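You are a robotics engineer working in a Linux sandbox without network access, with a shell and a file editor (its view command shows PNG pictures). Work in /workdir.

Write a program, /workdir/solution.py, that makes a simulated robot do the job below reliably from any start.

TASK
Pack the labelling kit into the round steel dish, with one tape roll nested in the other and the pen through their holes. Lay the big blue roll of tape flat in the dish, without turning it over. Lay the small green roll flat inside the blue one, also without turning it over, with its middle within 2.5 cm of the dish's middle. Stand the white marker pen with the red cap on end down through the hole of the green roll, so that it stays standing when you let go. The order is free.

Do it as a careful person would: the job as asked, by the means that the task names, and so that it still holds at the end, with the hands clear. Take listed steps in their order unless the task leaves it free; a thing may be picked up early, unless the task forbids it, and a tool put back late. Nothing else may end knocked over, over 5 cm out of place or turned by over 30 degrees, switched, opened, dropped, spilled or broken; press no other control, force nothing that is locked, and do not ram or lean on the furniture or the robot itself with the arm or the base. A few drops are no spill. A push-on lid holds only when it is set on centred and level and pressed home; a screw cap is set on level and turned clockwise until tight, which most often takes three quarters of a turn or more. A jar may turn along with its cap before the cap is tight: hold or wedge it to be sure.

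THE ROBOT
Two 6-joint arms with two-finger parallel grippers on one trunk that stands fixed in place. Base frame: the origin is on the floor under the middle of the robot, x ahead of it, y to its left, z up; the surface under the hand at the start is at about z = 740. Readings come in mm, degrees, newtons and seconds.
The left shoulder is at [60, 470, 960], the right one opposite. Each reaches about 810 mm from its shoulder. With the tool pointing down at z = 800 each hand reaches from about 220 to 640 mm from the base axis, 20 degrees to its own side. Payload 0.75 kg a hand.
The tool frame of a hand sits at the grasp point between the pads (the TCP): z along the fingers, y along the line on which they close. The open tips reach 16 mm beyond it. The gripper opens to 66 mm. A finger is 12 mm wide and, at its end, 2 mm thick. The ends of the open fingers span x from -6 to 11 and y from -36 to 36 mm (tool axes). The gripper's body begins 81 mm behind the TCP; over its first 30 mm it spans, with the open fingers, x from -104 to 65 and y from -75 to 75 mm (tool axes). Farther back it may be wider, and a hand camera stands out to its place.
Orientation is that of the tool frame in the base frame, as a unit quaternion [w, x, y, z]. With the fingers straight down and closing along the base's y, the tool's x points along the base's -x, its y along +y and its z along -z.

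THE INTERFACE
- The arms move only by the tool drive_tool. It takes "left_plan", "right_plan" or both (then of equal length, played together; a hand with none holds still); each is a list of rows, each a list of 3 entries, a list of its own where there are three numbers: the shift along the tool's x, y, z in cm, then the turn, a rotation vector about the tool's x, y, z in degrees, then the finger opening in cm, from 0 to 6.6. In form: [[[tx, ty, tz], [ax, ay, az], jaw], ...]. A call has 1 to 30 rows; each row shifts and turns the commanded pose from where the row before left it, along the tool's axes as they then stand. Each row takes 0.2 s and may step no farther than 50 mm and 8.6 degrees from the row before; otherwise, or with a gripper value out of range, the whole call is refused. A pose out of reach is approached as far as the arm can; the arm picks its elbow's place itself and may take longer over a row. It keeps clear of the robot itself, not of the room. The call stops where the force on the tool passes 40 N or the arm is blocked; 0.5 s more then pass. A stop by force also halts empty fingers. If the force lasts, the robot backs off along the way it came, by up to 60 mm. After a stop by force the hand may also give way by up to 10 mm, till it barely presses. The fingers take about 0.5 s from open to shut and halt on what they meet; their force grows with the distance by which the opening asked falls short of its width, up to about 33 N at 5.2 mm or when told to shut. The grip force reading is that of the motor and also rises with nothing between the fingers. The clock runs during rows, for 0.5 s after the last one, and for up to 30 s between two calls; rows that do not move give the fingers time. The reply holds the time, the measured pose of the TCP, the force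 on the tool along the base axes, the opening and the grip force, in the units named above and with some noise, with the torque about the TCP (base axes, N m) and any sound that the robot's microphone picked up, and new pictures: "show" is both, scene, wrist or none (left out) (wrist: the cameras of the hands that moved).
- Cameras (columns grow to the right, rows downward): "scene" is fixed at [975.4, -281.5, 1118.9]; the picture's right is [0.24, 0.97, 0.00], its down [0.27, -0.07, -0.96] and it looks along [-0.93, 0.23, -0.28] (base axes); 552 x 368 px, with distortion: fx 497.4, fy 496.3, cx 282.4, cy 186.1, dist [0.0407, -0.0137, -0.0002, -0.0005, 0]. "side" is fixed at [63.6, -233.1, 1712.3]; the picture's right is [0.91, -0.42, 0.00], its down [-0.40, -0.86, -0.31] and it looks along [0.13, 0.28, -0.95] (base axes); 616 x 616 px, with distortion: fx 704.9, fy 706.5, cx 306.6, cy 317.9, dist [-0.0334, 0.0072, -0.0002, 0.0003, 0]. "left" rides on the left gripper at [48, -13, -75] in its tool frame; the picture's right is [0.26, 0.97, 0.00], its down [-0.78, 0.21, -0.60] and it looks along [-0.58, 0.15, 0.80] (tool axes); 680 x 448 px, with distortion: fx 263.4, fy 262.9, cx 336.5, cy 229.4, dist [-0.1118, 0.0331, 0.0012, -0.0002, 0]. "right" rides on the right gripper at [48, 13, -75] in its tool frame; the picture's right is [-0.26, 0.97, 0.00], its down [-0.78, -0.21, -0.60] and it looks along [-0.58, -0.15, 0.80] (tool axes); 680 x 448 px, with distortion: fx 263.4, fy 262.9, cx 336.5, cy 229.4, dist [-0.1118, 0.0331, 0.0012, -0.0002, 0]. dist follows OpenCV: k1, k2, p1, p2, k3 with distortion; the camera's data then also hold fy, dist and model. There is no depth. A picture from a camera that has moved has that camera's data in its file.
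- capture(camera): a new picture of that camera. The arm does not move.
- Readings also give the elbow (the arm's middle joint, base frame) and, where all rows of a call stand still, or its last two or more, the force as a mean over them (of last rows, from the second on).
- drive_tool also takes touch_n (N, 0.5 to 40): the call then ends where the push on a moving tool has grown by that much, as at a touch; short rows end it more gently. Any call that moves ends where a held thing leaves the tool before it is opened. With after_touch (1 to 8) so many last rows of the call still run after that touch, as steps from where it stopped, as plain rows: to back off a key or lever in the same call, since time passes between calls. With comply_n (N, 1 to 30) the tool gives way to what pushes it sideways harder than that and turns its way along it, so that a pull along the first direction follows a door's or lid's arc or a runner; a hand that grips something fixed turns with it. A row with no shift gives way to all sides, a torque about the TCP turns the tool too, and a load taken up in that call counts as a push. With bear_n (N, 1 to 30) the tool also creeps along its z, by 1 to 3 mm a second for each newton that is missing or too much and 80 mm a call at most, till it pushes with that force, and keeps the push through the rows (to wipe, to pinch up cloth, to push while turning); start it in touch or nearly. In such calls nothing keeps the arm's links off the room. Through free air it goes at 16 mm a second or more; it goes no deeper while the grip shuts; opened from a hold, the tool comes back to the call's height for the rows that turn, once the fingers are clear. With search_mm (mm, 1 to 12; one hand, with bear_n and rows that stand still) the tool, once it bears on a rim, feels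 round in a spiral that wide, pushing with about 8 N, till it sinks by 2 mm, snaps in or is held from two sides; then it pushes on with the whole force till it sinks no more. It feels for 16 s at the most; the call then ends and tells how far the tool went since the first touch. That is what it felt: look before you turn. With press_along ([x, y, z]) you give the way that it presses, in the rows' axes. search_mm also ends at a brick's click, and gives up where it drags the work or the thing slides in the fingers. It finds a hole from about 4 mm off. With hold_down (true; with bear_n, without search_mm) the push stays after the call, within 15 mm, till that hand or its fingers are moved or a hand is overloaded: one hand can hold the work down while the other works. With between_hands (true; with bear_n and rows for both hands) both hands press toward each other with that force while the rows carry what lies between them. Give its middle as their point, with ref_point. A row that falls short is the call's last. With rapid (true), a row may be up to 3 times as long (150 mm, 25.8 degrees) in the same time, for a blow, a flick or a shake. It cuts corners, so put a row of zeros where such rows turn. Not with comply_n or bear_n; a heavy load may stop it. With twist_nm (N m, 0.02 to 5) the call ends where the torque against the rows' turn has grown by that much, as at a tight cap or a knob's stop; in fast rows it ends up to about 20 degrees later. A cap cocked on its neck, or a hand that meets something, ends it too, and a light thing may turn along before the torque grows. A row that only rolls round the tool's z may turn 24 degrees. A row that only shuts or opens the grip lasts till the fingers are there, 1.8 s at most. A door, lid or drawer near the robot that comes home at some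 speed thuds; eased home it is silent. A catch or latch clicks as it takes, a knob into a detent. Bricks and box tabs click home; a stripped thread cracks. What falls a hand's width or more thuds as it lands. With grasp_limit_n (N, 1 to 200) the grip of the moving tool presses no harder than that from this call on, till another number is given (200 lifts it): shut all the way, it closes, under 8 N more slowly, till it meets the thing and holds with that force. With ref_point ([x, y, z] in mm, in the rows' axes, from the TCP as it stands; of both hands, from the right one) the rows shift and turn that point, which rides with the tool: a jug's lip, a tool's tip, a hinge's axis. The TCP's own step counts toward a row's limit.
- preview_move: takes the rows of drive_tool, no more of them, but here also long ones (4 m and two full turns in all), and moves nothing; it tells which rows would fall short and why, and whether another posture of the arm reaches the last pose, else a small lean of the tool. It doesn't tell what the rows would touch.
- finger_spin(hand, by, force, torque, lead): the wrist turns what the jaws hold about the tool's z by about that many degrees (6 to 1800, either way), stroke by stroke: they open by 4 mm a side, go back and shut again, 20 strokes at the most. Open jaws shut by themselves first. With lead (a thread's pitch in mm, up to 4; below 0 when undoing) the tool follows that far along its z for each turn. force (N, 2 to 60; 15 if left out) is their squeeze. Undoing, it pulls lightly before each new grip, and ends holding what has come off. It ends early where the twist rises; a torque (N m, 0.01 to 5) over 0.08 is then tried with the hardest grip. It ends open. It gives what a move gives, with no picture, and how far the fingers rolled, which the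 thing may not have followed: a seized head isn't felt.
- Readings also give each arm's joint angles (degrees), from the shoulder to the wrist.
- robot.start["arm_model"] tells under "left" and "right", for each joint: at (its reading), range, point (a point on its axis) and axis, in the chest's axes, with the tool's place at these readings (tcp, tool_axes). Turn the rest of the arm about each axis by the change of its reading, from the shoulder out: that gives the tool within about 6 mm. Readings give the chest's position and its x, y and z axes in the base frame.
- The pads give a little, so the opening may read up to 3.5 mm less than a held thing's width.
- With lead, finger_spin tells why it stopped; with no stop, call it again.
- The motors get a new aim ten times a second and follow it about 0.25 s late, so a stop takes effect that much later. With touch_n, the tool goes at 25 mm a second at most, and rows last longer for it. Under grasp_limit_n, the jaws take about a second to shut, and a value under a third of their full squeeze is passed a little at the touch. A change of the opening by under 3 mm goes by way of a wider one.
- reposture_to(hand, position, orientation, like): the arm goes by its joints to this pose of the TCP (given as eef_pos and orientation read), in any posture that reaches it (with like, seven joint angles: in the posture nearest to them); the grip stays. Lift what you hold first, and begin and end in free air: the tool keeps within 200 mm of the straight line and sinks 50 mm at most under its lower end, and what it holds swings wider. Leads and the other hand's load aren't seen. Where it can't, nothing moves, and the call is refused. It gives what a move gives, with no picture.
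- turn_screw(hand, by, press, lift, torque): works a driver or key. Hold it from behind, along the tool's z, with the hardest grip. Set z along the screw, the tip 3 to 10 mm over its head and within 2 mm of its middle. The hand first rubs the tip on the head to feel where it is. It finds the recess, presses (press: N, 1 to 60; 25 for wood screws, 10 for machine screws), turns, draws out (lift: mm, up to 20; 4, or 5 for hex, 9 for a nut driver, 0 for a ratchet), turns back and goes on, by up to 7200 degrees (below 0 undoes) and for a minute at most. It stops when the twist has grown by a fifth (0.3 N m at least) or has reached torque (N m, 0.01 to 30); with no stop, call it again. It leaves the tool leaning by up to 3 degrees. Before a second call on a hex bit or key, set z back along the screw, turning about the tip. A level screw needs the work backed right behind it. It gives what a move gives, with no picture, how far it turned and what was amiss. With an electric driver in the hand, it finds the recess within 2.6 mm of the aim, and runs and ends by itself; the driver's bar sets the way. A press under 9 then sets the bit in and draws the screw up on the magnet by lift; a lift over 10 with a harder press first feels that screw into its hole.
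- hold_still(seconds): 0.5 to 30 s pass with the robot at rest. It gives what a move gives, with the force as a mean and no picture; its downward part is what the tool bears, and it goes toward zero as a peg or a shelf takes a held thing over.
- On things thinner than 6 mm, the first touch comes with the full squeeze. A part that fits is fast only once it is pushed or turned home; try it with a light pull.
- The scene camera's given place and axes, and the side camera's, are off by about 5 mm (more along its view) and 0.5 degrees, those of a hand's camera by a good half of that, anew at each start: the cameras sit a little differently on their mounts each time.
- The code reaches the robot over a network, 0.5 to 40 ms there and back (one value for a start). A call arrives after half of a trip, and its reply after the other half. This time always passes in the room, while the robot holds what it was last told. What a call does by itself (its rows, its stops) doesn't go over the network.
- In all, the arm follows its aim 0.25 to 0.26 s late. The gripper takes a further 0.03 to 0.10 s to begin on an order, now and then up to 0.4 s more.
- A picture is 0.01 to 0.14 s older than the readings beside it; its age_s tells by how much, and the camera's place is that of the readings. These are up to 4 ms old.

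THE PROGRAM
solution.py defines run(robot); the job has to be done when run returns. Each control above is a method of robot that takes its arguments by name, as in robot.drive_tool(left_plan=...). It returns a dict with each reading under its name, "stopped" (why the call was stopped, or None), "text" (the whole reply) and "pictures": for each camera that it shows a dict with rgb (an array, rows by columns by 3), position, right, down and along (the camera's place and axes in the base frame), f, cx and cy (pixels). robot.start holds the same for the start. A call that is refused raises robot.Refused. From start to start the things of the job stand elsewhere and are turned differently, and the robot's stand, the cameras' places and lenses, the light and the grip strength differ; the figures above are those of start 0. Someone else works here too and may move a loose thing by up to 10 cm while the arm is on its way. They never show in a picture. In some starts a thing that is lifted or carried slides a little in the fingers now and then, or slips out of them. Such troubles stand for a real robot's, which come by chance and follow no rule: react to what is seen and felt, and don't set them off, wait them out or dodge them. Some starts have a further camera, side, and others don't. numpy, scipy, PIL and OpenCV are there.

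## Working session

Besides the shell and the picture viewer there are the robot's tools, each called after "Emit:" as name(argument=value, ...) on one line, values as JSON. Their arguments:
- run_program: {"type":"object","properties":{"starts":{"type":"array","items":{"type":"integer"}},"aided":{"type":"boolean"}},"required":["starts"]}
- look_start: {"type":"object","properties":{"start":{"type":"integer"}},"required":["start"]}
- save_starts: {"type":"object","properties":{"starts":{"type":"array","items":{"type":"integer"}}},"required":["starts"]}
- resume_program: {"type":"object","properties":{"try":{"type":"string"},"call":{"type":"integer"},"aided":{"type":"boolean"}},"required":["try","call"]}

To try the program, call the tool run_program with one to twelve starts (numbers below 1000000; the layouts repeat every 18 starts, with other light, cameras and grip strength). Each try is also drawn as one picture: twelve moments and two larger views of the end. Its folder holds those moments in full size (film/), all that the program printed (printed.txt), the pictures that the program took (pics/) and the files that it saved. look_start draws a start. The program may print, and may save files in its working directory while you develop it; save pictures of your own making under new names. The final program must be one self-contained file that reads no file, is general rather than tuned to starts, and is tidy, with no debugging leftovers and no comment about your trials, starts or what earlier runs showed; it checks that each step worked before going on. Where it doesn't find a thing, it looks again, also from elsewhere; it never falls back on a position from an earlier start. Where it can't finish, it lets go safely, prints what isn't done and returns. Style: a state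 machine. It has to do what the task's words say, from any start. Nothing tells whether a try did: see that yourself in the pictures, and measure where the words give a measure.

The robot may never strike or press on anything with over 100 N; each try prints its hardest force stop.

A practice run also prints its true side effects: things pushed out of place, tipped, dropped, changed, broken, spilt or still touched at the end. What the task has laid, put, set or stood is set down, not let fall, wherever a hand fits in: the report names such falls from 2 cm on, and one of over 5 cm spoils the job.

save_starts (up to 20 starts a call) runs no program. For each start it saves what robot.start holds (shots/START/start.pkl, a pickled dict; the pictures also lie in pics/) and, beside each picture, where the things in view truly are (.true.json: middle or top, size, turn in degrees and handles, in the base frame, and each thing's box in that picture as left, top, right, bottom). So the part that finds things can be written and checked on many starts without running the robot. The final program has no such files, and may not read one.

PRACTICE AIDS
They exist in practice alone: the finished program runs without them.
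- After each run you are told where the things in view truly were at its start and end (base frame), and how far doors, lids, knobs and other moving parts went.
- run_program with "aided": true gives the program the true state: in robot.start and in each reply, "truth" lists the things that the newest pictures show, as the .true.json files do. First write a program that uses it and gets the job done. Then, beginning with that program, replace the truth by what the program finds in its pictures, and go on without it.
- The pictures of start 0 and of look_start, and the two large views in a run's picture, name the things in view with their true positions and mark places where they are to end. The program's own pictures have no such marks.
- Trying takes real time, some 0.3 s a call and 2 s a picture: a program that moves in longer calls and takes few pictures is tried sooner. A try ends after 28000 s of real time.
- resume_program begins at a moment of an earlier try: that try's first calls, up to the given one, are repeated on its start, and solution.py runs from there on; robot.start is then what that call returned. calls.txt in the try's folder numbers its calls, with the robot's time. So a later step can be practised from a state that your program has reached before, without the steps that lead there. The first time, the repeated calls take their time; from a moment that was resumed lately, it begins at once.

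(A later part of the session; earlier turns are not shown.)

```bash
cd /workdir; cat > tools_list.py <<'E'
import pickle, json, numpy as np, glob, sys
for s in range(18):
    st=pickle.load(open(f'shots/{s}/start.pkl','rb'))
    print('==',s, list(st['pictures']), 'L',st['left_eef_pos'],st['left_orientation'],'R',st['right_eef_pos'],st['right_orientation'], st['chest position'])
    th={}
    for f in glob.glob(f'shots/{s}/pics/*.true.json'):
        for t in json.load(open(f))['things']:
            th[t['name']+str(t.get('centre'))]=t
    for k,t in th.items():
        if any(n in k for n in ['tape','dish','marker']):
            print('   ',t['name'],t.get('centre',t.get('top')),t.get('size'),t.get('yaw'),t.get('tilt'),t.get('foot_top_z'))
    print('    others:',[(t['name'],t.get('centre',t.get('top'))) for k,t in th.items() if not any(n in k for n in ['tape','dish','marker'])])
    p=st['pictures']['scene']; print('    scene',p['position'],p['along'],p['f'],p['rgb'].shape)
    if 'side' in st['pictures']:
        p=st['pictures']['side']; print('    side',p['position'],p['along'],p['f'],p['rgb'].shape)
    p=st['pictures']['left']; print('    left',p['f'],p['cx'],p['cy'],p['dist'],p['rgb'].shape)
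E
python3 tools_list.py
```

```text
== 0 ['scene', 'right', 'left', 'side'] L [352.5, 28.5, 976.3] [-0.004, 0.002, 1.0, 0.008] R [404.7, -356.2, 998.3] [-0.005, -0.001, 1.0, -0.001] [0.0, 0.0, 960.1]
    masking tape [266.0, 202.0, 752.0] [112.0, 112.0, 25.0] 118.0 0 [740.0, 765.0]
    steel parts dish [284.0, -115.0, 761.0] [150.0, 146.0, 42.0] -36.0 0 [740.0, 782.0]
    insulating tape [246.0, -273.0, 749.0] [62.0, 62.0, 19.0] 166.0 0 [740.0, 759.0]
    parts dish [284.0, -115.0, 754.0] [94.0, 94.0] -36.0 None None
    marker pen [345.0, 57.0, 749.0] [135.0, 20.0, 18.0] -4.0 0 [740.0, 758.0]
    others: [('pulled tuning knob', [480.0, -350.0, 749.0]), ('pulled tone knob', [465.0, -405.0, 749.0]), ('pulled tone knob', [515.0, -395.0, 749.0]), ('dial cord pulley', [447.0, 165.0, 756.0]), ('three pulley bracket', [455.0, 162.0, 753.0]), ('sorting tray', [478.0, -85.0, 750.0]), ('dial cord pulley', [457.0, 183.0, 744.0]), ('tuner circuit board', [580.0, -275.0, 749.0]), ('snapped dial cord', [497.0, 204.0, 751.0]), ('sponge', [420.0, -570.0, 756.0]), ('bath lid', [650.0, -530.0, 871.0])]
    scene [ 975.4 -281.5 1118.9] [-0.9328  0.2282 -0.2789] 497.4 (368, 552, 3)
    side [  63.6 -233.1 1712.3] [ 0.1295  0.2773 -0.952 ] 704.9 (616, 616, 3)
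    left 263.4 336.5 229.4 [-0.1118  0.0331  0.0012 -0.0002  0.    ] (448, 680, 3)
== 1 ['scene', 'right', 'left', 'side'] L [342.1, 92.5, 1037.5] [-0.004, 0.001, 1.0, 0.005] R [324.8, -140.9, 1017.6] [-0.004, -0.001, 1.0, -0.005] [0.1, 0.1, 960.1]
    masking tape [297.0, 189.0, 752.0] [112.0, 112.0, 25.0] -148.0 0 [740.0, 765.0]
    steel parts dish [305.0, -10.0, 761.0] [150.0, 146.0, 42.0] -77.0 0 [740.0, 782.0]
    insulating tape [336.0, -170.0, 749.0] [62.0, 62.0, 19.0] -136.0 0 [740.0, 759.0]
    parts dish [305.0, -10.0, 754.0] [94.0, 94.0] -77.0 None None
    marker pen [449.0, 36.0, 749.0] [135.0, 20.0, 18.0] -93.0 0 [740.0, 758.0]
    others: [('dial cord pulley', [497.0, 165.0, 756.0]), ('three pulley bracket', [505.0, 162.0, 753.0]), ('dial cord pulley', [506.0, 168.0, 747.0]), ('sorting tray', [528.0, -85.0, 750.0]), ('dial cord pulley', [507.0, 183.0, 744.0]), ('snapped dial cord', [547.0, 204.0, 751.0]), ('7 mm pan head screw', [492.0, 277.0, 742.0]), ('pulled tuning knob', [530.0, -350.0, 749.0]), ('12.2 mm crowned washer', [507.0, 302.0, 743.0]), ('snapped dial cord', [600.0, 202.0, 748.0]), ('pulled tone knob', [515.0, -405.0, 749.0])]
    scene [ 774.8  570.7 1030.4] [-0.6971 -0.6924 -0.186 ] 497.4 (368, 552, 3)
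    side [  10.1    2.5 1639.6] [ 0.2863  0.0418 -0.9572] 790.5 (616, 616, 3)
    left 263.4 336.5 229.4 [-0.1118  0.0331  0.0012 -0.0002  0.    ] (448, 680, 3)
== 2 ['scene', 'right', 'left', 'side'] L [334.5, 116.5, 980.9] [-0.003, 0.0, 1.0, 0.004] R [357.1, -217.8, 1049.1] [-0.003, -0.001, 1.0, -0.003] [0.1, -0.1, 960.0]
    masking tape [274.0, 166.0, 752.0] [112.0, 112.0, 25.0] -123.0 0 [740.0, 765.0]
    steel parts dish [280.0, -60.0, 761.0] [150.0, 146.0, 42.0] 100.0 0 [740.0, 782.0]
    insulating tape [348.0, -201.0, 749.0] [62.0, 62.0, 19.0] 31.0 0 [740.0, 759.0]
    parts dish [280.0, -60.0, 754.0] [94.0, 94.0] 100.0 None None
    marker pen [392.0, 174.0, 749.0] [135.0, 20.0, 18.0] 101.0 0 [740.0, 758.0]
    others: [('dial cord pulley', [447.0, 165.0, 756.0]), ('three pulley bracket', [455.0, 162.0, 753.0]), ('dial cord pulley', [457.0, 183.0, 744.0]), ('snapped dial cord', [497.0, 204.0, 751.0]), ('6 mm pan head screw', [496.0, 191.0, 742.0]), ('5 mm pan head screw', [486.0, 213.0, 742.0]), ('5 mm pan head screw', [470.0, 245.0, 742.0]), ('split washer', [479.0, 234.0, 740.0]), ('7 mm pan head screw', [477.0, 246.0, 742.0]), ('5 mm pan head screw', [490.0, 234.0, 742.0]), ('7 mm pan head screw', [448.0, 278.0, 742.0])]
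    scene [ 927.2  104.3 1236.7] [-0.8685 -0.1539 -0.4713] 497.4 (368, 552, 3)
    side [   8.4  143.9 1661.5] [ 0.2702 -0.2002 -0.9418] 647.4 (616, 616, 3)
    left 263.4 336.5 229.4 [-0.1118  0.0331  0.0012 -0.0002  0.    ] (448, 680, 3)
== 3 ['scene', 'right', 'left', 'side'] L [338.4, 105.1, 1008.0] [-0.003, 0.0, 1.0, 0.005] R [319.7, -151.4, 1024.4] [-0.003, 0.0, 1.0, -0.004] [-0.0, 0.0, 960.1]
    masking tape [331.0, 282.0, 752.0] [112.0, 112.0, 25.0] -66.0 0 [740.0, 765.0]
    steel parts dish [303.0, 5.0, 761.0] [150.0, 146.0, 42.0] 56.0 0 [740.0, 782.0]
    insulating tape [398.0, -246.0, 749.0] [62.0, 62.0, 19.0] 96.0 0 [740.0, 759.0]
    parts dish [303.0, 5.0, 754.0] [94.0, 94.0] 56.0 None None
    marker pen [435.0, 160.0, 749.0] [135.0, 20.0, 18.0] -90.0 0 [740.0, 758.0]
    others: [('dial cord pulley', [497.0, 215.0, 756.0]), ('three pulley bracket', [505.0, 212.0, 753.0]), ('dial cord pulley', [507.0, 233.0, 744.0]), ('sorting tray', [528.0, -35.0, 750.0]), ('snapped dial cord', [547.0, 254.0, 751.0]), ('pulled tuning knob', [530.0, -300.0, 749.0]), ('dial cord spring', [564.0, 273.0, 742.0]), ('pulled tone knob', [515.0, -355.0, 749.0]), ('8 mm pan head screw', [592.0, 246.0, 742.0]), ('13 mm flat washer', [523.0, 329.0, 740.0]), ('snapped dial cord', [600.0, 252.0, 748.0])]
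    scene [ 988.4 -230.5 1234.1] [-0.843   0.2764 -0.4615] 497.4 (368, 552, 3)
    side [ 592.1   28.4 1693.8] [-0.4025 -0.0316 -0.9149] 591.9 (616, 616, 3)
    left 263.4 336.5 229.4 [-0.1118  0.0331  0.0012 -0.0002  0.    ] (448, 680, 3)
== 4 ['scene', 'right', 'left', 'side'] L [315.0, 162.7, 1056.9] [-0.004, 0.0, 1.0, 0.005] R [331.8, -122.8, 1016.3] [-0.004, 0.0, 1.0, -0.005] [0.0, -0.0, 960.0]
    masking tape [292.0, 201.0, 752.0] [112.0, 112.0, 25.0] -7.0 0 [740.0, 765.0]
    steel parts dish [278.0, -24.0, 761.0] [150.0, 146.0, 42.0] -90.0 0 [740.0, 782.0]
    insulating tape [260.0, -154.0, 749.0] [62.0, 62.0, 19.0] -58.0 0 [740.0, 759.0]
    parts dish [278.0, -24.0, 754.0] [94.0, 94.0] -90.0 None None
    marker pen [382.0, 179.0, 749.0] [135.0, 20.0, 18.0] 88.0 0 [740.0, 758.0]
    others: [('sorting tray', [478.0, -85.0, 750.0]), ('dial cord pulley', [447.0, 165.0, 756.0]), ('three pulley bracket', [455.0, 162.0, 753.0]), ('dial cord pulley', [457.0, 183.0, 744.0]), ('7 mm pan head screw', [442.0, 277.0, 742.0]), ('snapped dial cord', [497.0, 204.0, 751.0]), ('7 mm pan head screw', [448.0, 278.0, 742.0]), ('5 mm pan head screw', [447.0, 285.0, 742.0]), ('5 mm pan head screw', [454.0, 275.0, 742.0]), ('5 mm pan head screw', [442.0, 289.0, 742.0]), ('5 mm pan head screw', [453.0, 281.0, 742.0])]
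    scene [ 883.8 -221.6 1144.9] [-0.8716  0.3426 -0.3505] 497.4 (368, 552, 3)
    side [ 135.7   64.3 1677.4] [ 0.0388 -0.0827 -0.9958] 722.7 (616, 616, 3)
    left 263.4 336.5 229.4 [-0.1118  0.0331  0.0012 -0.0002  0.    ] (448, 680, 3)
== 5 ['scene', 'right', 'left', 'side'] L [364.6, 205.3, 1006.5] [-0.004, 0.0, 1.0, 0.003] R [386.3, -159.3, 981.1] [-0.004, 0.0, 1.0, -0.005] [-0.1, 0.1, 960.1]
    masking tape [375.0, 267.0, 752.0] [112.0, 112.0, 25.0] -72.0 0 [740.0, 765.0]
    steel parts dish [394.0, 28.0, 761.0] [150.0, 146.0, 42.0] 86.0 0 [740.0, 782.0]
    insulating tape [532.0, -227.0, 749.0] [62.0, 62.0, 19.0] 150.0 0 [740.0, 759.0]
    parts dish [394.0, 28.0, 754.0] [94.0, 94.0] 86.0 None None
    marker pen [536.0, 189.0, 749.0] [135.0, 20.0, 18.0] -113.0 0 [740.0, 758.0]
    others: [('dial cord pulley', [597.0, 215.0, 756.0]), ('three pulley bracket', [605.0, 212.0, 753.0]), ('dial cord pulley', [607.0, 233.0, 744.0]), ('sorting tray', [628.0, -35.0, 750.0]), ('pulled tuning knob', [630.0, -300.0, 749.0]), ('pulled tone knob', [615.0, -355.0, 749.0]), ('snapped dial cord', [647.0, 254.0, 751.0]), ('pulled tone knob', [665.0, -345.0, 749.0]), ('12.8 mm crowned washer', [664.0, 296.0, 740.0]), ('tuner circuit board', [730.0, -225.0, 749.0]), ('dial pointer carriage', [638.0, 379.0, 747.0])]
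    scene [1028.8  513.8 1125.9] [-0.7615 -0.5745 -0.3002] 497.4 (368, 552, 3)
    side [ 186.2 -286.1 2071.2] [ 0.1422  0.2573 -0.9558] 809.1 (616, 616, 3)
    left 263.4 336.5 229.4 [-0.1118  0.0331  0.0012 -0.0002  0.    ] (448, 680, 3)
== 6 ['scene', 'right', 'left', 'side'] L [391.5, 145.7, 967.2] [-0.004, -0.001, 1.0, 0.003] R [385.9, -160.3, 981.4] [-0.004, -0.002, 1.0, -0.005] [-0.0, 0.2, 960.0]
    masking tape [459.0, 239.0, 752.0] [112.0, 112.0, 25.0] 88.0 0 [740.0, 765.0]
    steel parts dish [468.0, -33.0, 761.0] [150.0, 146.0, 42.0] -179.0 0 [740.0, 782.0]
    insulating tape [373.0, -167.0, 749.0] [62.0, 62.0, 19.0] 28.0 0 [740.0, 759.0]
    parts dish [468.0, -33.0, 754.0] [94.0, 94.0] -179.0 None None
    marker pen [564.0, 222.0, 749.0] [135.0, 20.0, 18.0] 90.0 0 [740.0, 758.0]
    others: [('dial cord pulley', [597.0, 215.0, 756.0]), ('three pulley bracket', [605.0, 212.0, 753.0]), ('dial cord pulley', [606.0, 218.0, 747.0]), ('dial cord pulley', [607.0, 233.0, 744.0]), ('snapped dial cord', [647.0, 254.0, 751.0]), ('sorting tray', [628.0, -35.0, 750.0]), ('pulled tuning knob', [630.0, -300.0, 749.0]), ('13 mm flat washer', [623.0, 329.0, 740.0]), ('12.2 mm crowned washer', [607.0, 352.0, 743.0]), ('dial cord spring', [664.0, 273.0, 742.0]), ('pulled tone knob', [615.0, -355.0, 749.0])]
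    scene [ 157.2 -705.7 1137.6] [ 0.2238  0.9139 -0.3388] 497.4 (368, 552, 3)
    side [ 366.1  243.1 1698.6] [-0.0385 -0.2576 -0.9655] 671.6 (616, 616, 3)
    left 263.4 336.5 229.4 [-0.1118  0.0331  0.0012 -0.0002  0.    ] (448, 680, 3)
== 7 ['scene', 'right', 'left', 'side'] L [345.1, 80.2, 1012.8] [-0.003, 0.001, 1.0, 0.006] R [376.4, -182.1, 1002.6] [-0.004, -0.001, 1.0, -0.004] [0.2, 0.1, 960.0]
    masking tape [250.0, 196.0, 752.0] [112.0, 112.0, 25.0] -91.0 0 [740.0, 765.0]
    steel parts dish [271.0, -20.0, 761.0] [150.0, 146.0, 42.0] 7.0 0 [740.0, 782.0]
    insulating tape [321.0, -229.0, 749.0] [62.0, 62.0, 19.0] -106.0 0 [740.0, 759.0]
    parts dish [271.0, -20.0, 754.0] [94.0, 94.0] 7.0 None None
    marker pen [399.0, 85.0, 749.0] [135.0, 20.0, 18.0] -89.0 0 [740.0, 758.0]
    others: [('dial cord pulley', [447.0, 165.0, 756.0]), ('sorting tray', [478.0, -85.0, 750.0]), ('three pulley bracket', [455.0, 162.0, 753.0]), ('dial cord pulley', [457.0, 183.0, 744.0]), ('pulled tuning knob', [480.0, -350.0, 749.0]), ('snapped dial cord', [497.0, 204.0, 751.0]), ('6 mm pan head screw', [496.0, 191.0, 742.0]), ('tuner circuit board', [580.0, -275.0, 749.0]), ('5 mm pan head screw', [486.0, 213.0, 742.0]), ('6 mm pan head screw', [489.0, 218.0, 742.0]), ('split washer', [479.0, 234.0, 740.0])]
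    scene [ 183.8 -782.2 1062.2] [ 0.0494  0.9706 -0.2357] 493.0 (368, 552, 3)
    side [  37.6 -147.4 1677.1] [ 0.1936  0.1776 -0.9649] 577.0 (616, 616, 3)
    left 263.4 336.5 229.4 [-0.1118  0.0331  0.0012 -0.0002  0.    ] (448, 680, 3)
== 8 ['scene', 'right', 'left', 'side'] L [347.7, 69.2, 1003.5] [-0.004, 0.0, 1.0, 0.006] R [360.3, -212.8, 1037.3] [-0.004, -0.001, 1.0, -0.004] [-0.1, 0.1, 959.9]
    masking tape [344.0, 224.0, 752.0] [112.0, 112.0, 25.0] -108.0 0 [740.0, 765.0]
    steel parts dish [291.0, -11.0, 761.0] [150.0, 146.0, 42.0] -14.0 0 [740.0, 782.0]
    insulating tape [432.0, -329.0, 749.0] [62.0, 62.0, 19.0] 108.0 0 [740.0, 759.0]
    parts dish [291.0, -11.0, 754.0] [94.0, 94.0] -14.0 None None
    marker pen [429.0, 27.0, 749.0] [135.0, 20.0, 18.0] -86.0 0 [740.0, 758.0]
    others: [('dial cord pulley', [497.0, 115.0, 756.0]), ('three pulley bracket', [505.0, 112.0, 753.0]), ('dial cord pulley', [507.0, 133.0, 744.0]), ('snapped dial cord', [547.0, 154.0, 751.0]), ('7 mm pan head screw', [492.0, 227.0, 742.0]), ('7 mm pan head screw', [498.0, 228.0, 742.0]), ('7 mm pan head screw', [527.0, 196.0, 742.0]), ('5 mm pan head screw', [504.0, 225.0, 742.0]), ('5 mm pan head screw', [497.0, 235.0, 742.0]), ('5 mm pan head screw', [492.0, 239.0, 742.0]), ('5 mm pan head screw', [503.0, 231.0, 742.0])]
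    scene [ 667.5 -787.3 1089.4] [-0.4811  0.8217 -0.3056] 452.9 (368, 552, 3)
    side [ 198.9 -298.3 1749.5] [ 0.101   0.2618 -0.9598] 679.1 (616, 616, 3)
    left 263.4 336.5 229.4 [-0.1118  0.0331  0.0012 -0.0002  0.    ] (448, 680, 3)
== 9 ['scene', 'right', 'left', 'side'] L [282.0, 68.2, 1054.3] [-0.002, 0.0, 1.0, 0.006] R [364.6, -273.1, 1007.9] [-0.005, 0.0, 1.0, -0.003] [0.4, 0.0, 960.0]
    masking tape [281.0, 284.0, 752.0] [112.0, 112.0, 25.0] -152.0 0 [740.0, 765.0]
    steel parts dish [338.0, -79.0, 761.0] [150.0, 146.0, 42.0] -94.0 0 [740.0, 782.0]
    insulating tape [342.0, -303.0, 749.0] [62.0, 62.0, 19.0] 32.0 0 [740.0, 759.0]
    parts dish [338.0, -79.0, 754.0] [94.0, 94.0] -94.0 None None
    marker pen [372.0, 121.0, 749.0] [135.0, 20.0, 18.0] 107.0 0 [740.0, 758.0]
    others: [('pulled tuning knob', [480.0, -350.0, 749.0]), ('pulled tone knob', [465.0, -405.0, 749.0]), ('pulled tone knob', [515.0, -395.0, 749.0]), ('tuner circuit board', [580.0, -275.0, 749.0]), ('sorting tray', [478.0, -85.0, 750.0]), ('dial cord pulley', [447.0, 165.0, 756.0]), ('three pulley bracket', [455.0, 162.0, 753.0]), ('dial cord pulley', [456.0, 167.0, 747.0]), ('dial cord pulley', [457.0, 183.0, 744.0]), ('sponge', [420.0, -570.0, 756.0]), ('snapped dial cord', [497.0, 204.0, 751.0])]
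    scene [ 571.8  743.6 1213.1] [-0.4675 -0.7779 -0.4199] 497.4 (368, 552, 3)
    side [  13.5 -162.5 1742.1] [ 0.1816  0.1498 -0.9719] 530.6 (616, 616, 3)
    left 263.4 336.5 229.4 [-0.1118  0.0331  0.0012 -0.0002  0.    ] (448, 680, 3)
== 10 ['scene', 'right', 'left', 'side'] L [347.2, 67.8, 981.8] [-0.004, 0.001, 1.0, 0.006] R [361.2, -210.4, 980.2] [-0.004, 0.0, 1.0, -0.004] [-0.0, 0.1, 960.0]
    masking tape [266.0, 179.0, 752.0] [112.0, 112.0, 25.0] -95.0 0 [740.0, 765.0]
    steel parts dish [265.0, -67.0, 761.0] [150.0, 146.0, 42.0] 31.0 0 [740.0, 782.0]
    insulating tape [333.0, -245.0, 749.0] [62.0, 62.0, 19.0] 69.0 0 [740.0, 759.0]
    parts dish [265.0, -67.0, 754.0] [94.0, 94.0] 31.0 None None
    marker pen [391.0, 126.0, 749.0] [135.0, 20.0, 18.0] -70.0 0 [740.0, 758.0]
    others: [('dial cord pulley', [447.0, 115.0, 756.0]), ('three pulley bracket', [455.0, 112.0, 753.0]), ('sorting tray', [478.0, -135.0, 750.0]), ('dial cord pulley', [457.0, 133.0, 744.0]), ('snapped dial cord', [497.0, 154.0, 751.0]), ('6 mm pan head screw', [496.0, 141.0, 742.0]), ('5 mm pan head screw', [486.0, 163.0, 742.0]), ('6 mm pan head screw', [489.0, 168.0, 742.0]), ('5 mm pan head screw', [470.0, 195.0, 742.0]), ('split washer', [479.0, 184.0, 740.0]), ('7 mm pan head screw', [477.0, 195.0, 742.0])]
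    scene [ 911.3  326.5 1075.7] [-0.8562 -0.4413 -0.2688] 497.4 (368, 552, 3)
    side [ -46.3    2.4 1662.4] [ 0.3332 -0.0214 -0.9426] 714.1 (616, 616, 3)
    left 263.4 336.5 229.4 [-0.1118  0.0331  0.0012 -0.0002  0.    ] (448, 680, 3)
== 11 ['scene', 'right', 'left', 'side'] L [340.6, 94.4, 1001.0] [-0.004, 0.001, 1.0, 0.006] R [370.6, -245.8, 1057.3] [-0.003, 0.0, 1.0, -0.003] [0.1, 0.0, 960.1]
    masking tape [288.0, 233.0, 752.0] [112.0, 112.0, 25.0] -42.0 0 [740.0, 765.0]
    steel parts dish [320.0, 24.0, 761.0] [150.0, 146.0, 42.0] 8.0 0 [740.0, 782.0]
    insulating tape [372.0, -343.0, 749.0] [62.0, 62.0, 19.0] 4.0 0 [740.0, 759.0]
    parts dish [320.0, 24.0, 754.0] [94.0, 94.0] 8.0 None None
    marker pen [435.0, 60.0, 749.0] [135.0, 20.0, 18.0] -90.0 0 [740.0, 758.0]
    others: [('dial cord pulley', [497.0, 115.0, 756.0]), ('three pulley bracket', [505.0, 112.0, 753.0]), ('dial cord pulley', [507.0, 133.0, 744.0]), ('7 mm pan head screw', [492.0, 227.0, 742.0]), ('snapped dial cord', [547.0, 154.0, 751.0]), ('7 mm pan head screw', [498.0, 228.0, 742.0]), ('6 mm pan head screw', [512.0, 229.0, 742.0]), ('5 mm pan head screw', [504.0, 249.0, 745.0]), ('8 mm pan head screw', [506.0, 253.0, 746.0]), ('dial cord spring', [564.0, 173.0, 742.0]), ('12.8 mm crowned washer', [564.0, 196.0, 740.0])]
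    scene [ 581.1 -797.5 1115.6] [-0.4314  0.8328 -0.3469] 454.0 (368, 552, 3)
    side [ 169.4 -114.4 1772.2] [-0.0034  0.0501 -0.9987] 548.9 (616, 616, 3)
    left 263.4 336.5 229.4 [-0.1118  0.0331  0.0012 -0.0002  0.    ] (448, 680, 3)
== 12 ['scene', 'right', 'left', 'side'] L [284.6, 55.3, 1061.3] [-0.003, 0.001, 1.0, 0.006] R [376.5, -248.0, 1060.2] [-0.004, 0.0, 1.0, -0.004] [0.1, -0.1, 960.0]
    masking tape [254.0, 202.0, 752.0] [112.0, 112.0, 25.0] -91.0 0 [740.0, 765.0]
    steel parts dish [263.0, -10.0, 761.0] [150.0, 146.0, 42.0] -89.0 0 [740.0, 782.0]
    insulating tape [308.0, -204.0, 749.0] [62.0, 62.0, 19.0] 90.0 0 [740.0, 759.0]
    parts dish [263.0, -10.0, 754.0] [94.0, 94.0] -89.0 None None
    marker pen [372.0, 15.0, 749.0] [135.0, 20.0, 18.0] -99.0 0 [740.0, 758.0]
    others: [('pulled tuning knob', [480.0, -350.0, 749.0]), ('dial cord pulley', [447.0, 165.0, 756.0]), ('pulled tone knob', [465.0, -405.0, 749.0]), ('three pulley bracket', [455.0, 162.0, 753.0]), ('sorting tray', [478.0, -85.0, 750.0]), ('tuner circuit board', [580.0, -275.0, 749.0]), ('snapped dial cord', [497.0, 204.0, 751.0]), ('7 mm pan head screw', [442.0, 277.0, 742.0]), ('7 mm pan head screw', [448.0, 278.0, 742.0]), ('dial cord spring', [514.0, 223.0, 742.0]), ('6 mm pan head screw', [462.0, 279.0, 742.0])]
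    scene [ 404.2 -679.7 1232.6] [-0.2918  0.8164 -0.4984] 470.9 (368, 552, 3)
    side [ 131.1 -131.7 1687.1] [ 0.0763  0.1084 -0.9912] 547.4 (616, 616, 3)
    left 263.4 336.5 229.4 [-0.1118  0.0331  0.0012 -0.0002  0.    ] (448, 680, 3)
== 13 ['scene', 'right', 'left', 'side'] L [355.2, 221.3, 978.7] [-0.003, 0.001, 1.0, 0.004] R [333.5, -119.4, 1024.1] [-0.003, 0.0, 1.0, -0.005] [0.1, 0.1, 960.0]
    masking tape [278.0, 300.0, 752.0] [112.0, 112.0, 25.0] -78.0 0 [740.0, 765.0]
    steel parts dish [360.0, 0.0, 761.0] [150.0, 146.0, 42.0] -90.0 0 [740.0, 782.0]
    insulating tape [300.0, -160.0, 749.0] [62.0, 62.0, 19.0] 147.0 0 [740.0, 759.0]
    parts dish [360.0, 0.0, 754.0] [94.0, 94.0] -90.0 None None
    marker pen [415.0, 146.0, 749.0] [135.0, 20.0, 18.0] 50.0 0 [740.0, 758.0]
    others: [('dial cord pulley', [497.0, 215.0, 756.0]), ('three pulley bracket', [505.0, 212.0, 753.0]), ('dial cord pulley', [507.0, 233.0, 744.0]), ('7 mm pan head screw', [492.0, 327.0, 742.0]), ('7 mm pan head screw', [498.0, 328.0, 742.0]), ('5 mm pan head screw', [504.0, 325.0, 742.0]), ('snapped dial cord', [547.0, 254.0, 751.0]), ('5 mm pan head screw', [503.0, 331.0, 742.0]), ('split washer', [529.0, 284.0, 740.0]), ('7 mm pan head screw', [527.0, 296.0, 742.0]), ('6 mm pan head screw', [512.0, 330.0, 742.0])]
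    scene [ 992.2  -31.3 1194.1] [-0.905   0.1063 -0.412 ] 497.4 (368, 552, 3)
    side [ 103.6   42.8 1706.5] [ 0.12    0.0109 -0.9927] 661.6 (616, 616, 3)
    left 263.4 336.5 229.4 [-0.1118  0.0331  0.0012 -0.0002  0.    ] (448, 680, 3)
== 14 ['scene', 'right', 'left', 'side'] L [344.0, 83.3, 991.9] [-0.003, 0.001, 1.0, 0.005] R [321.6, -148.4, 1044.1] [-0.003, -0.001, 1.0, -0.004] [-0.3, -0.1, 960.1]
    masking tape [329.0, 192.0, 752.0] [112.0, 112.0, 25.0] -150.0 0 [740.0, 765.0]
    steel parts dish [302.0, -49.0, 761.0] [150.0, 146.0, 42.0] -176.0 0 [740.0, 782.0]
    insulating tape [345.0, -195.0, 749.0] [62.0, 62.0, 19.0] -10.0 0 [740.0, 759.0]
    parts dish [302.0, -49.0, 754.0] [94.0, 94.0] -176.0 None None
    marker pen [323.0, 55.0, 749.0] [135.0, 20.0, 18.0] 0.0 0 [740.0, 758.0]
    others: [('dial cord pulley', [447.0, 165.0, 756.0]), ('three pulley bracket', [455.0, 162.0, 753.0]), ('dial cord pulley', [457.0, 183.0, 744.0]), ('snapped dial cord', [497.0, 204.0, 751.0]), ('split washer', [479.0, 234.0, 740.0]), ('7 mm pan head screw', [477.0, 245.0, 742.0]), ('sorting tray', [478.0, -85.0, 750.0]), ('7 mm pan head screw', [442.0, 277.0, 742.0]), ('dial cord spring', [514.0, 223.0, 742.0]), ('7 mm pan head screw', [448.0, 278.0, 742.0]), ('5 mm pan head screw', [454.0, 275.0, 742.0])]
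    scene [ 966.6  202.  1094.7] [-0.929  -0.2588 -0.2647] 497.4 (368, 552, 3)
    side [ -42.3   27.9 1650.4] [ 0.3633 -0.0296 -0.9312] 774.8 (616, 616, 3)
    left 263.4 336.5 229.4 [-0.1118  0.0331  0.0012 -0.0002  0.    ] (448, 680, 3)
== 15 ['scene', 'right', 'left', 'side'] L [399.2, 125.5, 972.1] [-0.004, 0.001, 1.0, 0.004] R [371.5, -193.1, 1035.4] [-0.004, -0.001, 1.0, -0.003] [-0.0, -0.1, 959.9]
    masking tape [277.0, 172.0, 752.0] [112.0, 112.0, 25.0] -44.0 0 [740.0, 765.0]
    steel parts dish [283.0, -27.0, 761.0] [150.0, 146.0, 42.0] -6.0 0 [740.0, 782.0]
    insulating tape [408.0, -224.0, 749.0] [62.0, 62.0, 19.0] 40.0 0 [740.0, 759.0]
    parts dish [283.0, -27.0, 754.0] [94.0, 94.0] -6.0 None None
    marker pen [419.0, 19.0, 749.0] [135.0, 20.0, 18.0] -92.0 0 [740.0, 758.0]
    others: [('dial cord pulley', [497.0, 165.0, 756.0]), ('three pulley bracket', [505.0, 162.0, 753.0]), ('dial cord pulley', [507.0, 183.0, 744.0]), ('snapped dial cord', [547.0, 204.0, 751.0]), ('5 mm pan head screw', [520.0, 245.0, 742.0]), ('7 mm pan head screw', [527.0, 245.0, 742.0]), ('6 mm pan head screw', [552.0, 238.0, 744.0]), ('dial cord spring', [564.0, 223.0, 742.0]), ('7 mm pan head screw', [535.0, 262.0, 742.0]), ('6 mm pan head screw', [530.0, 265.0, 742.0]), ('6 mm hex nut', [568.0, 237.0, 741.0])]
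    scene [ 983.2  154.4 1219.4] [-0.8748 -0.2391 -0.4213] 497.4 (368, 552, 3)
    side [1.1300e+02 7.0000e-01 1.7272e+03] [ 0.1163 -0.0127 -0.9931] 809.1 (616, 616, 3)
    left 263.4 336.5 229.4 [-0.1118  0.0331  0.0012 -0.0002  0.    ] (448, 680, 3)
== 16 ['scene', 'right', 'left', 'side'] L [326.8, 135.9, 994.6] [-0.004, 0.001, 1.0, 0.005] R [378.4, -235.3, 1009.7] [-0.004, -0.001, 1.0, -0.002] [0.1, 0.1, 960.2]
    masking tape [246.0, 177.0, 752.0] [112.0, 112.0, 25.0] 58.0 0 [740.0, 765.0]
    steel parts dish [279.0, -19.0, 761.0] [150.0, 146.0, 42.0] -96.0 0 [740.0, 782.0]
    insulating tape [320.0, -245.0, 749.0] [62.0, 62.0, 19.0] -66.0 0 [740.0, 759.0]
    parts dish [279.0, -19.0, 754.0] [94.0, 94.0] -96.0 None None
    marker pen [365.0, 175.0, 749.0] [135.0, 20.0, 18.0] -80.0 0 [740.0, 758.0]
    others: [('dial cord pulley', [447.0, 165.0, 756.0]), ('three pulley bracket', [455.0, 162.0, 753.0]), ('dial cord pulley', [457.0, 183.0, 744.0]), ('pulled tuning knob', [480.0, -350.0, 749.0]), ('snapped dial cord', [497.0, 204.0, 751.0]), ('sorting tray', [478.0, -85.0, 750.0]), ('pulled tone knob', [465.0, -405.0, 749.0]), ('dial cord spring', [514.0, 223.0, 742.0]), ('tuner circuit board', [580.0, -275.0, 749.0]), ('pulled tone knob', [515.0, -395.0, 749.0]), ('12.8 mm crowned washer', [514.0, 246.0, 740.0])]
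    scene [ 907.3 -278.1 1172.7] [-0.8522  0.3365 -0.4006] 497.4 (368, 552, 3)
    side [ 137.  -118.1 1714.7] [ 0.0619  0.1051 -0.9925] 626.8 (616, 616, 3)
    left 263.4 336.5 229.4 [-0.1118  0.0331  0.0012 -0.0002  0.    ] (448, 680, 3)
== 17 ['scene', 'right', 'left', 'side'] L [316.6, 159.6, 1066.0] [-0.003, 0.0, 1.0, 0.004] R [282.1, -68.7, 1072.0] [-0.003, -0.001, 1.0, -0.005] [0.1, -0.1, 959.9]
    masking tape [290.0, 230.0, 752.0] [112.0, 112.0, 25.0] -99.0 0 [740.0, 765.0]
    steel parts dish [380.0, 30.0, 761.0] [150.0, 146.0, 42.0] -3.0 0 [740.0, 782.0]
    insulating tape [343.0, -126.0, 749.0] [62.0, 62.0, 19.0] 98.0 0 [740.0, 759.0]
    parts dish [380.0, 30.0, 754.0] [94.0, 94.0] -3.0 None None
    marker pen [419.0, 214.0, 749.0] [135.0, 20.0, 18.0] -105.0 0 [740.0, 758.0]
    others: [('dial cord pulley', [497.0, 215.0, 756.0]), ('three pulley bracket', [505.0, 212.0, 753.0]), ('dial cord pulley', [506.0, 218.0, 747.0]), ('dial cord pulley', [507.0, 233.0, 744.0]), ('snapped dial cord', [547.0, 254.0, 751.0]), ('sorting tray', [528.0, -35.0, 750.0]), ('12.2 mm crowned washer', [507.0, 352.0, 743.0]), ('13 mm flat washer', [523.0, 329.0, 740.0]), ('snapped dial cord', [600.0, 252.0, 748.0]), ('dial pointer carriage', [538.0, 379.0, 747.0])]
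    scene [-158.2 -505.  1190.3] [ 0.5292  0.7515 -0.394 ] 497.4 (368, 552, 3)
    side [ 339.2  287.8 1994.7] [-0.112  -0.2085 -0.9716] 809.1 (616, 616, 3)
    left 263.4 336.5 229.4 [-0.1118  0.0331  0.0012 -0.0002  0.    ] (448, 680, 3)
```

```bash
cd /workdir; mkdir -p v; cat > mont.py <<'E'
import sys, cv2, numpy as np
def mont(files, out, cols=3, w=600):
    ims=[]
    for f in files:
        im=cv2.imread(f) if isinstance(f,str) else f
        h=int(im.shape[0]*w/im.shape[1]); im=cv2.resize(im,(w,h),interpolation=cv2.INTER_AREA if w<im.shape[1] else cv2.INTER_CUBIC)
        if isinstance(f,str): cv2.putText(im,f[-40:],(4,14),0,0.45,(0,255,255),1)
        ims.append(im)
    H=max(i.shape[0] for i in ims)
    ims=[np.pad(i,((0,H-i.shape[0]),(0,0),(0,0))) for i in ims]
    while len(ims)%cols: ims.append(np.zeros_like(ims[0]))
    cv2.imwrite(out,np.vstack([np.hstack(ims[i:i+cols]) for i in range(0,len(ims),cols)]))
if __name__=='__main__':
    mont(sys.argv[4:],sys.argv[1],int(sys.argv[2]),int(sys.argv[3]))
E
python3 mont.py v/side.png 3 560 shots/{1,2,3,5,6,8,9,14,17}/pics/000_side.png
python3 mont.py v/scene.png 3 552 shots/{1,2,3,5,6,7,8,9,11,12,14,17}/pics/000_scene.png
python3 mont.py v/left.png 3 600 shots/{1,2,3,5,6,7,8,9,11}/pics/000_left.png
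```

```text
(no output)
```

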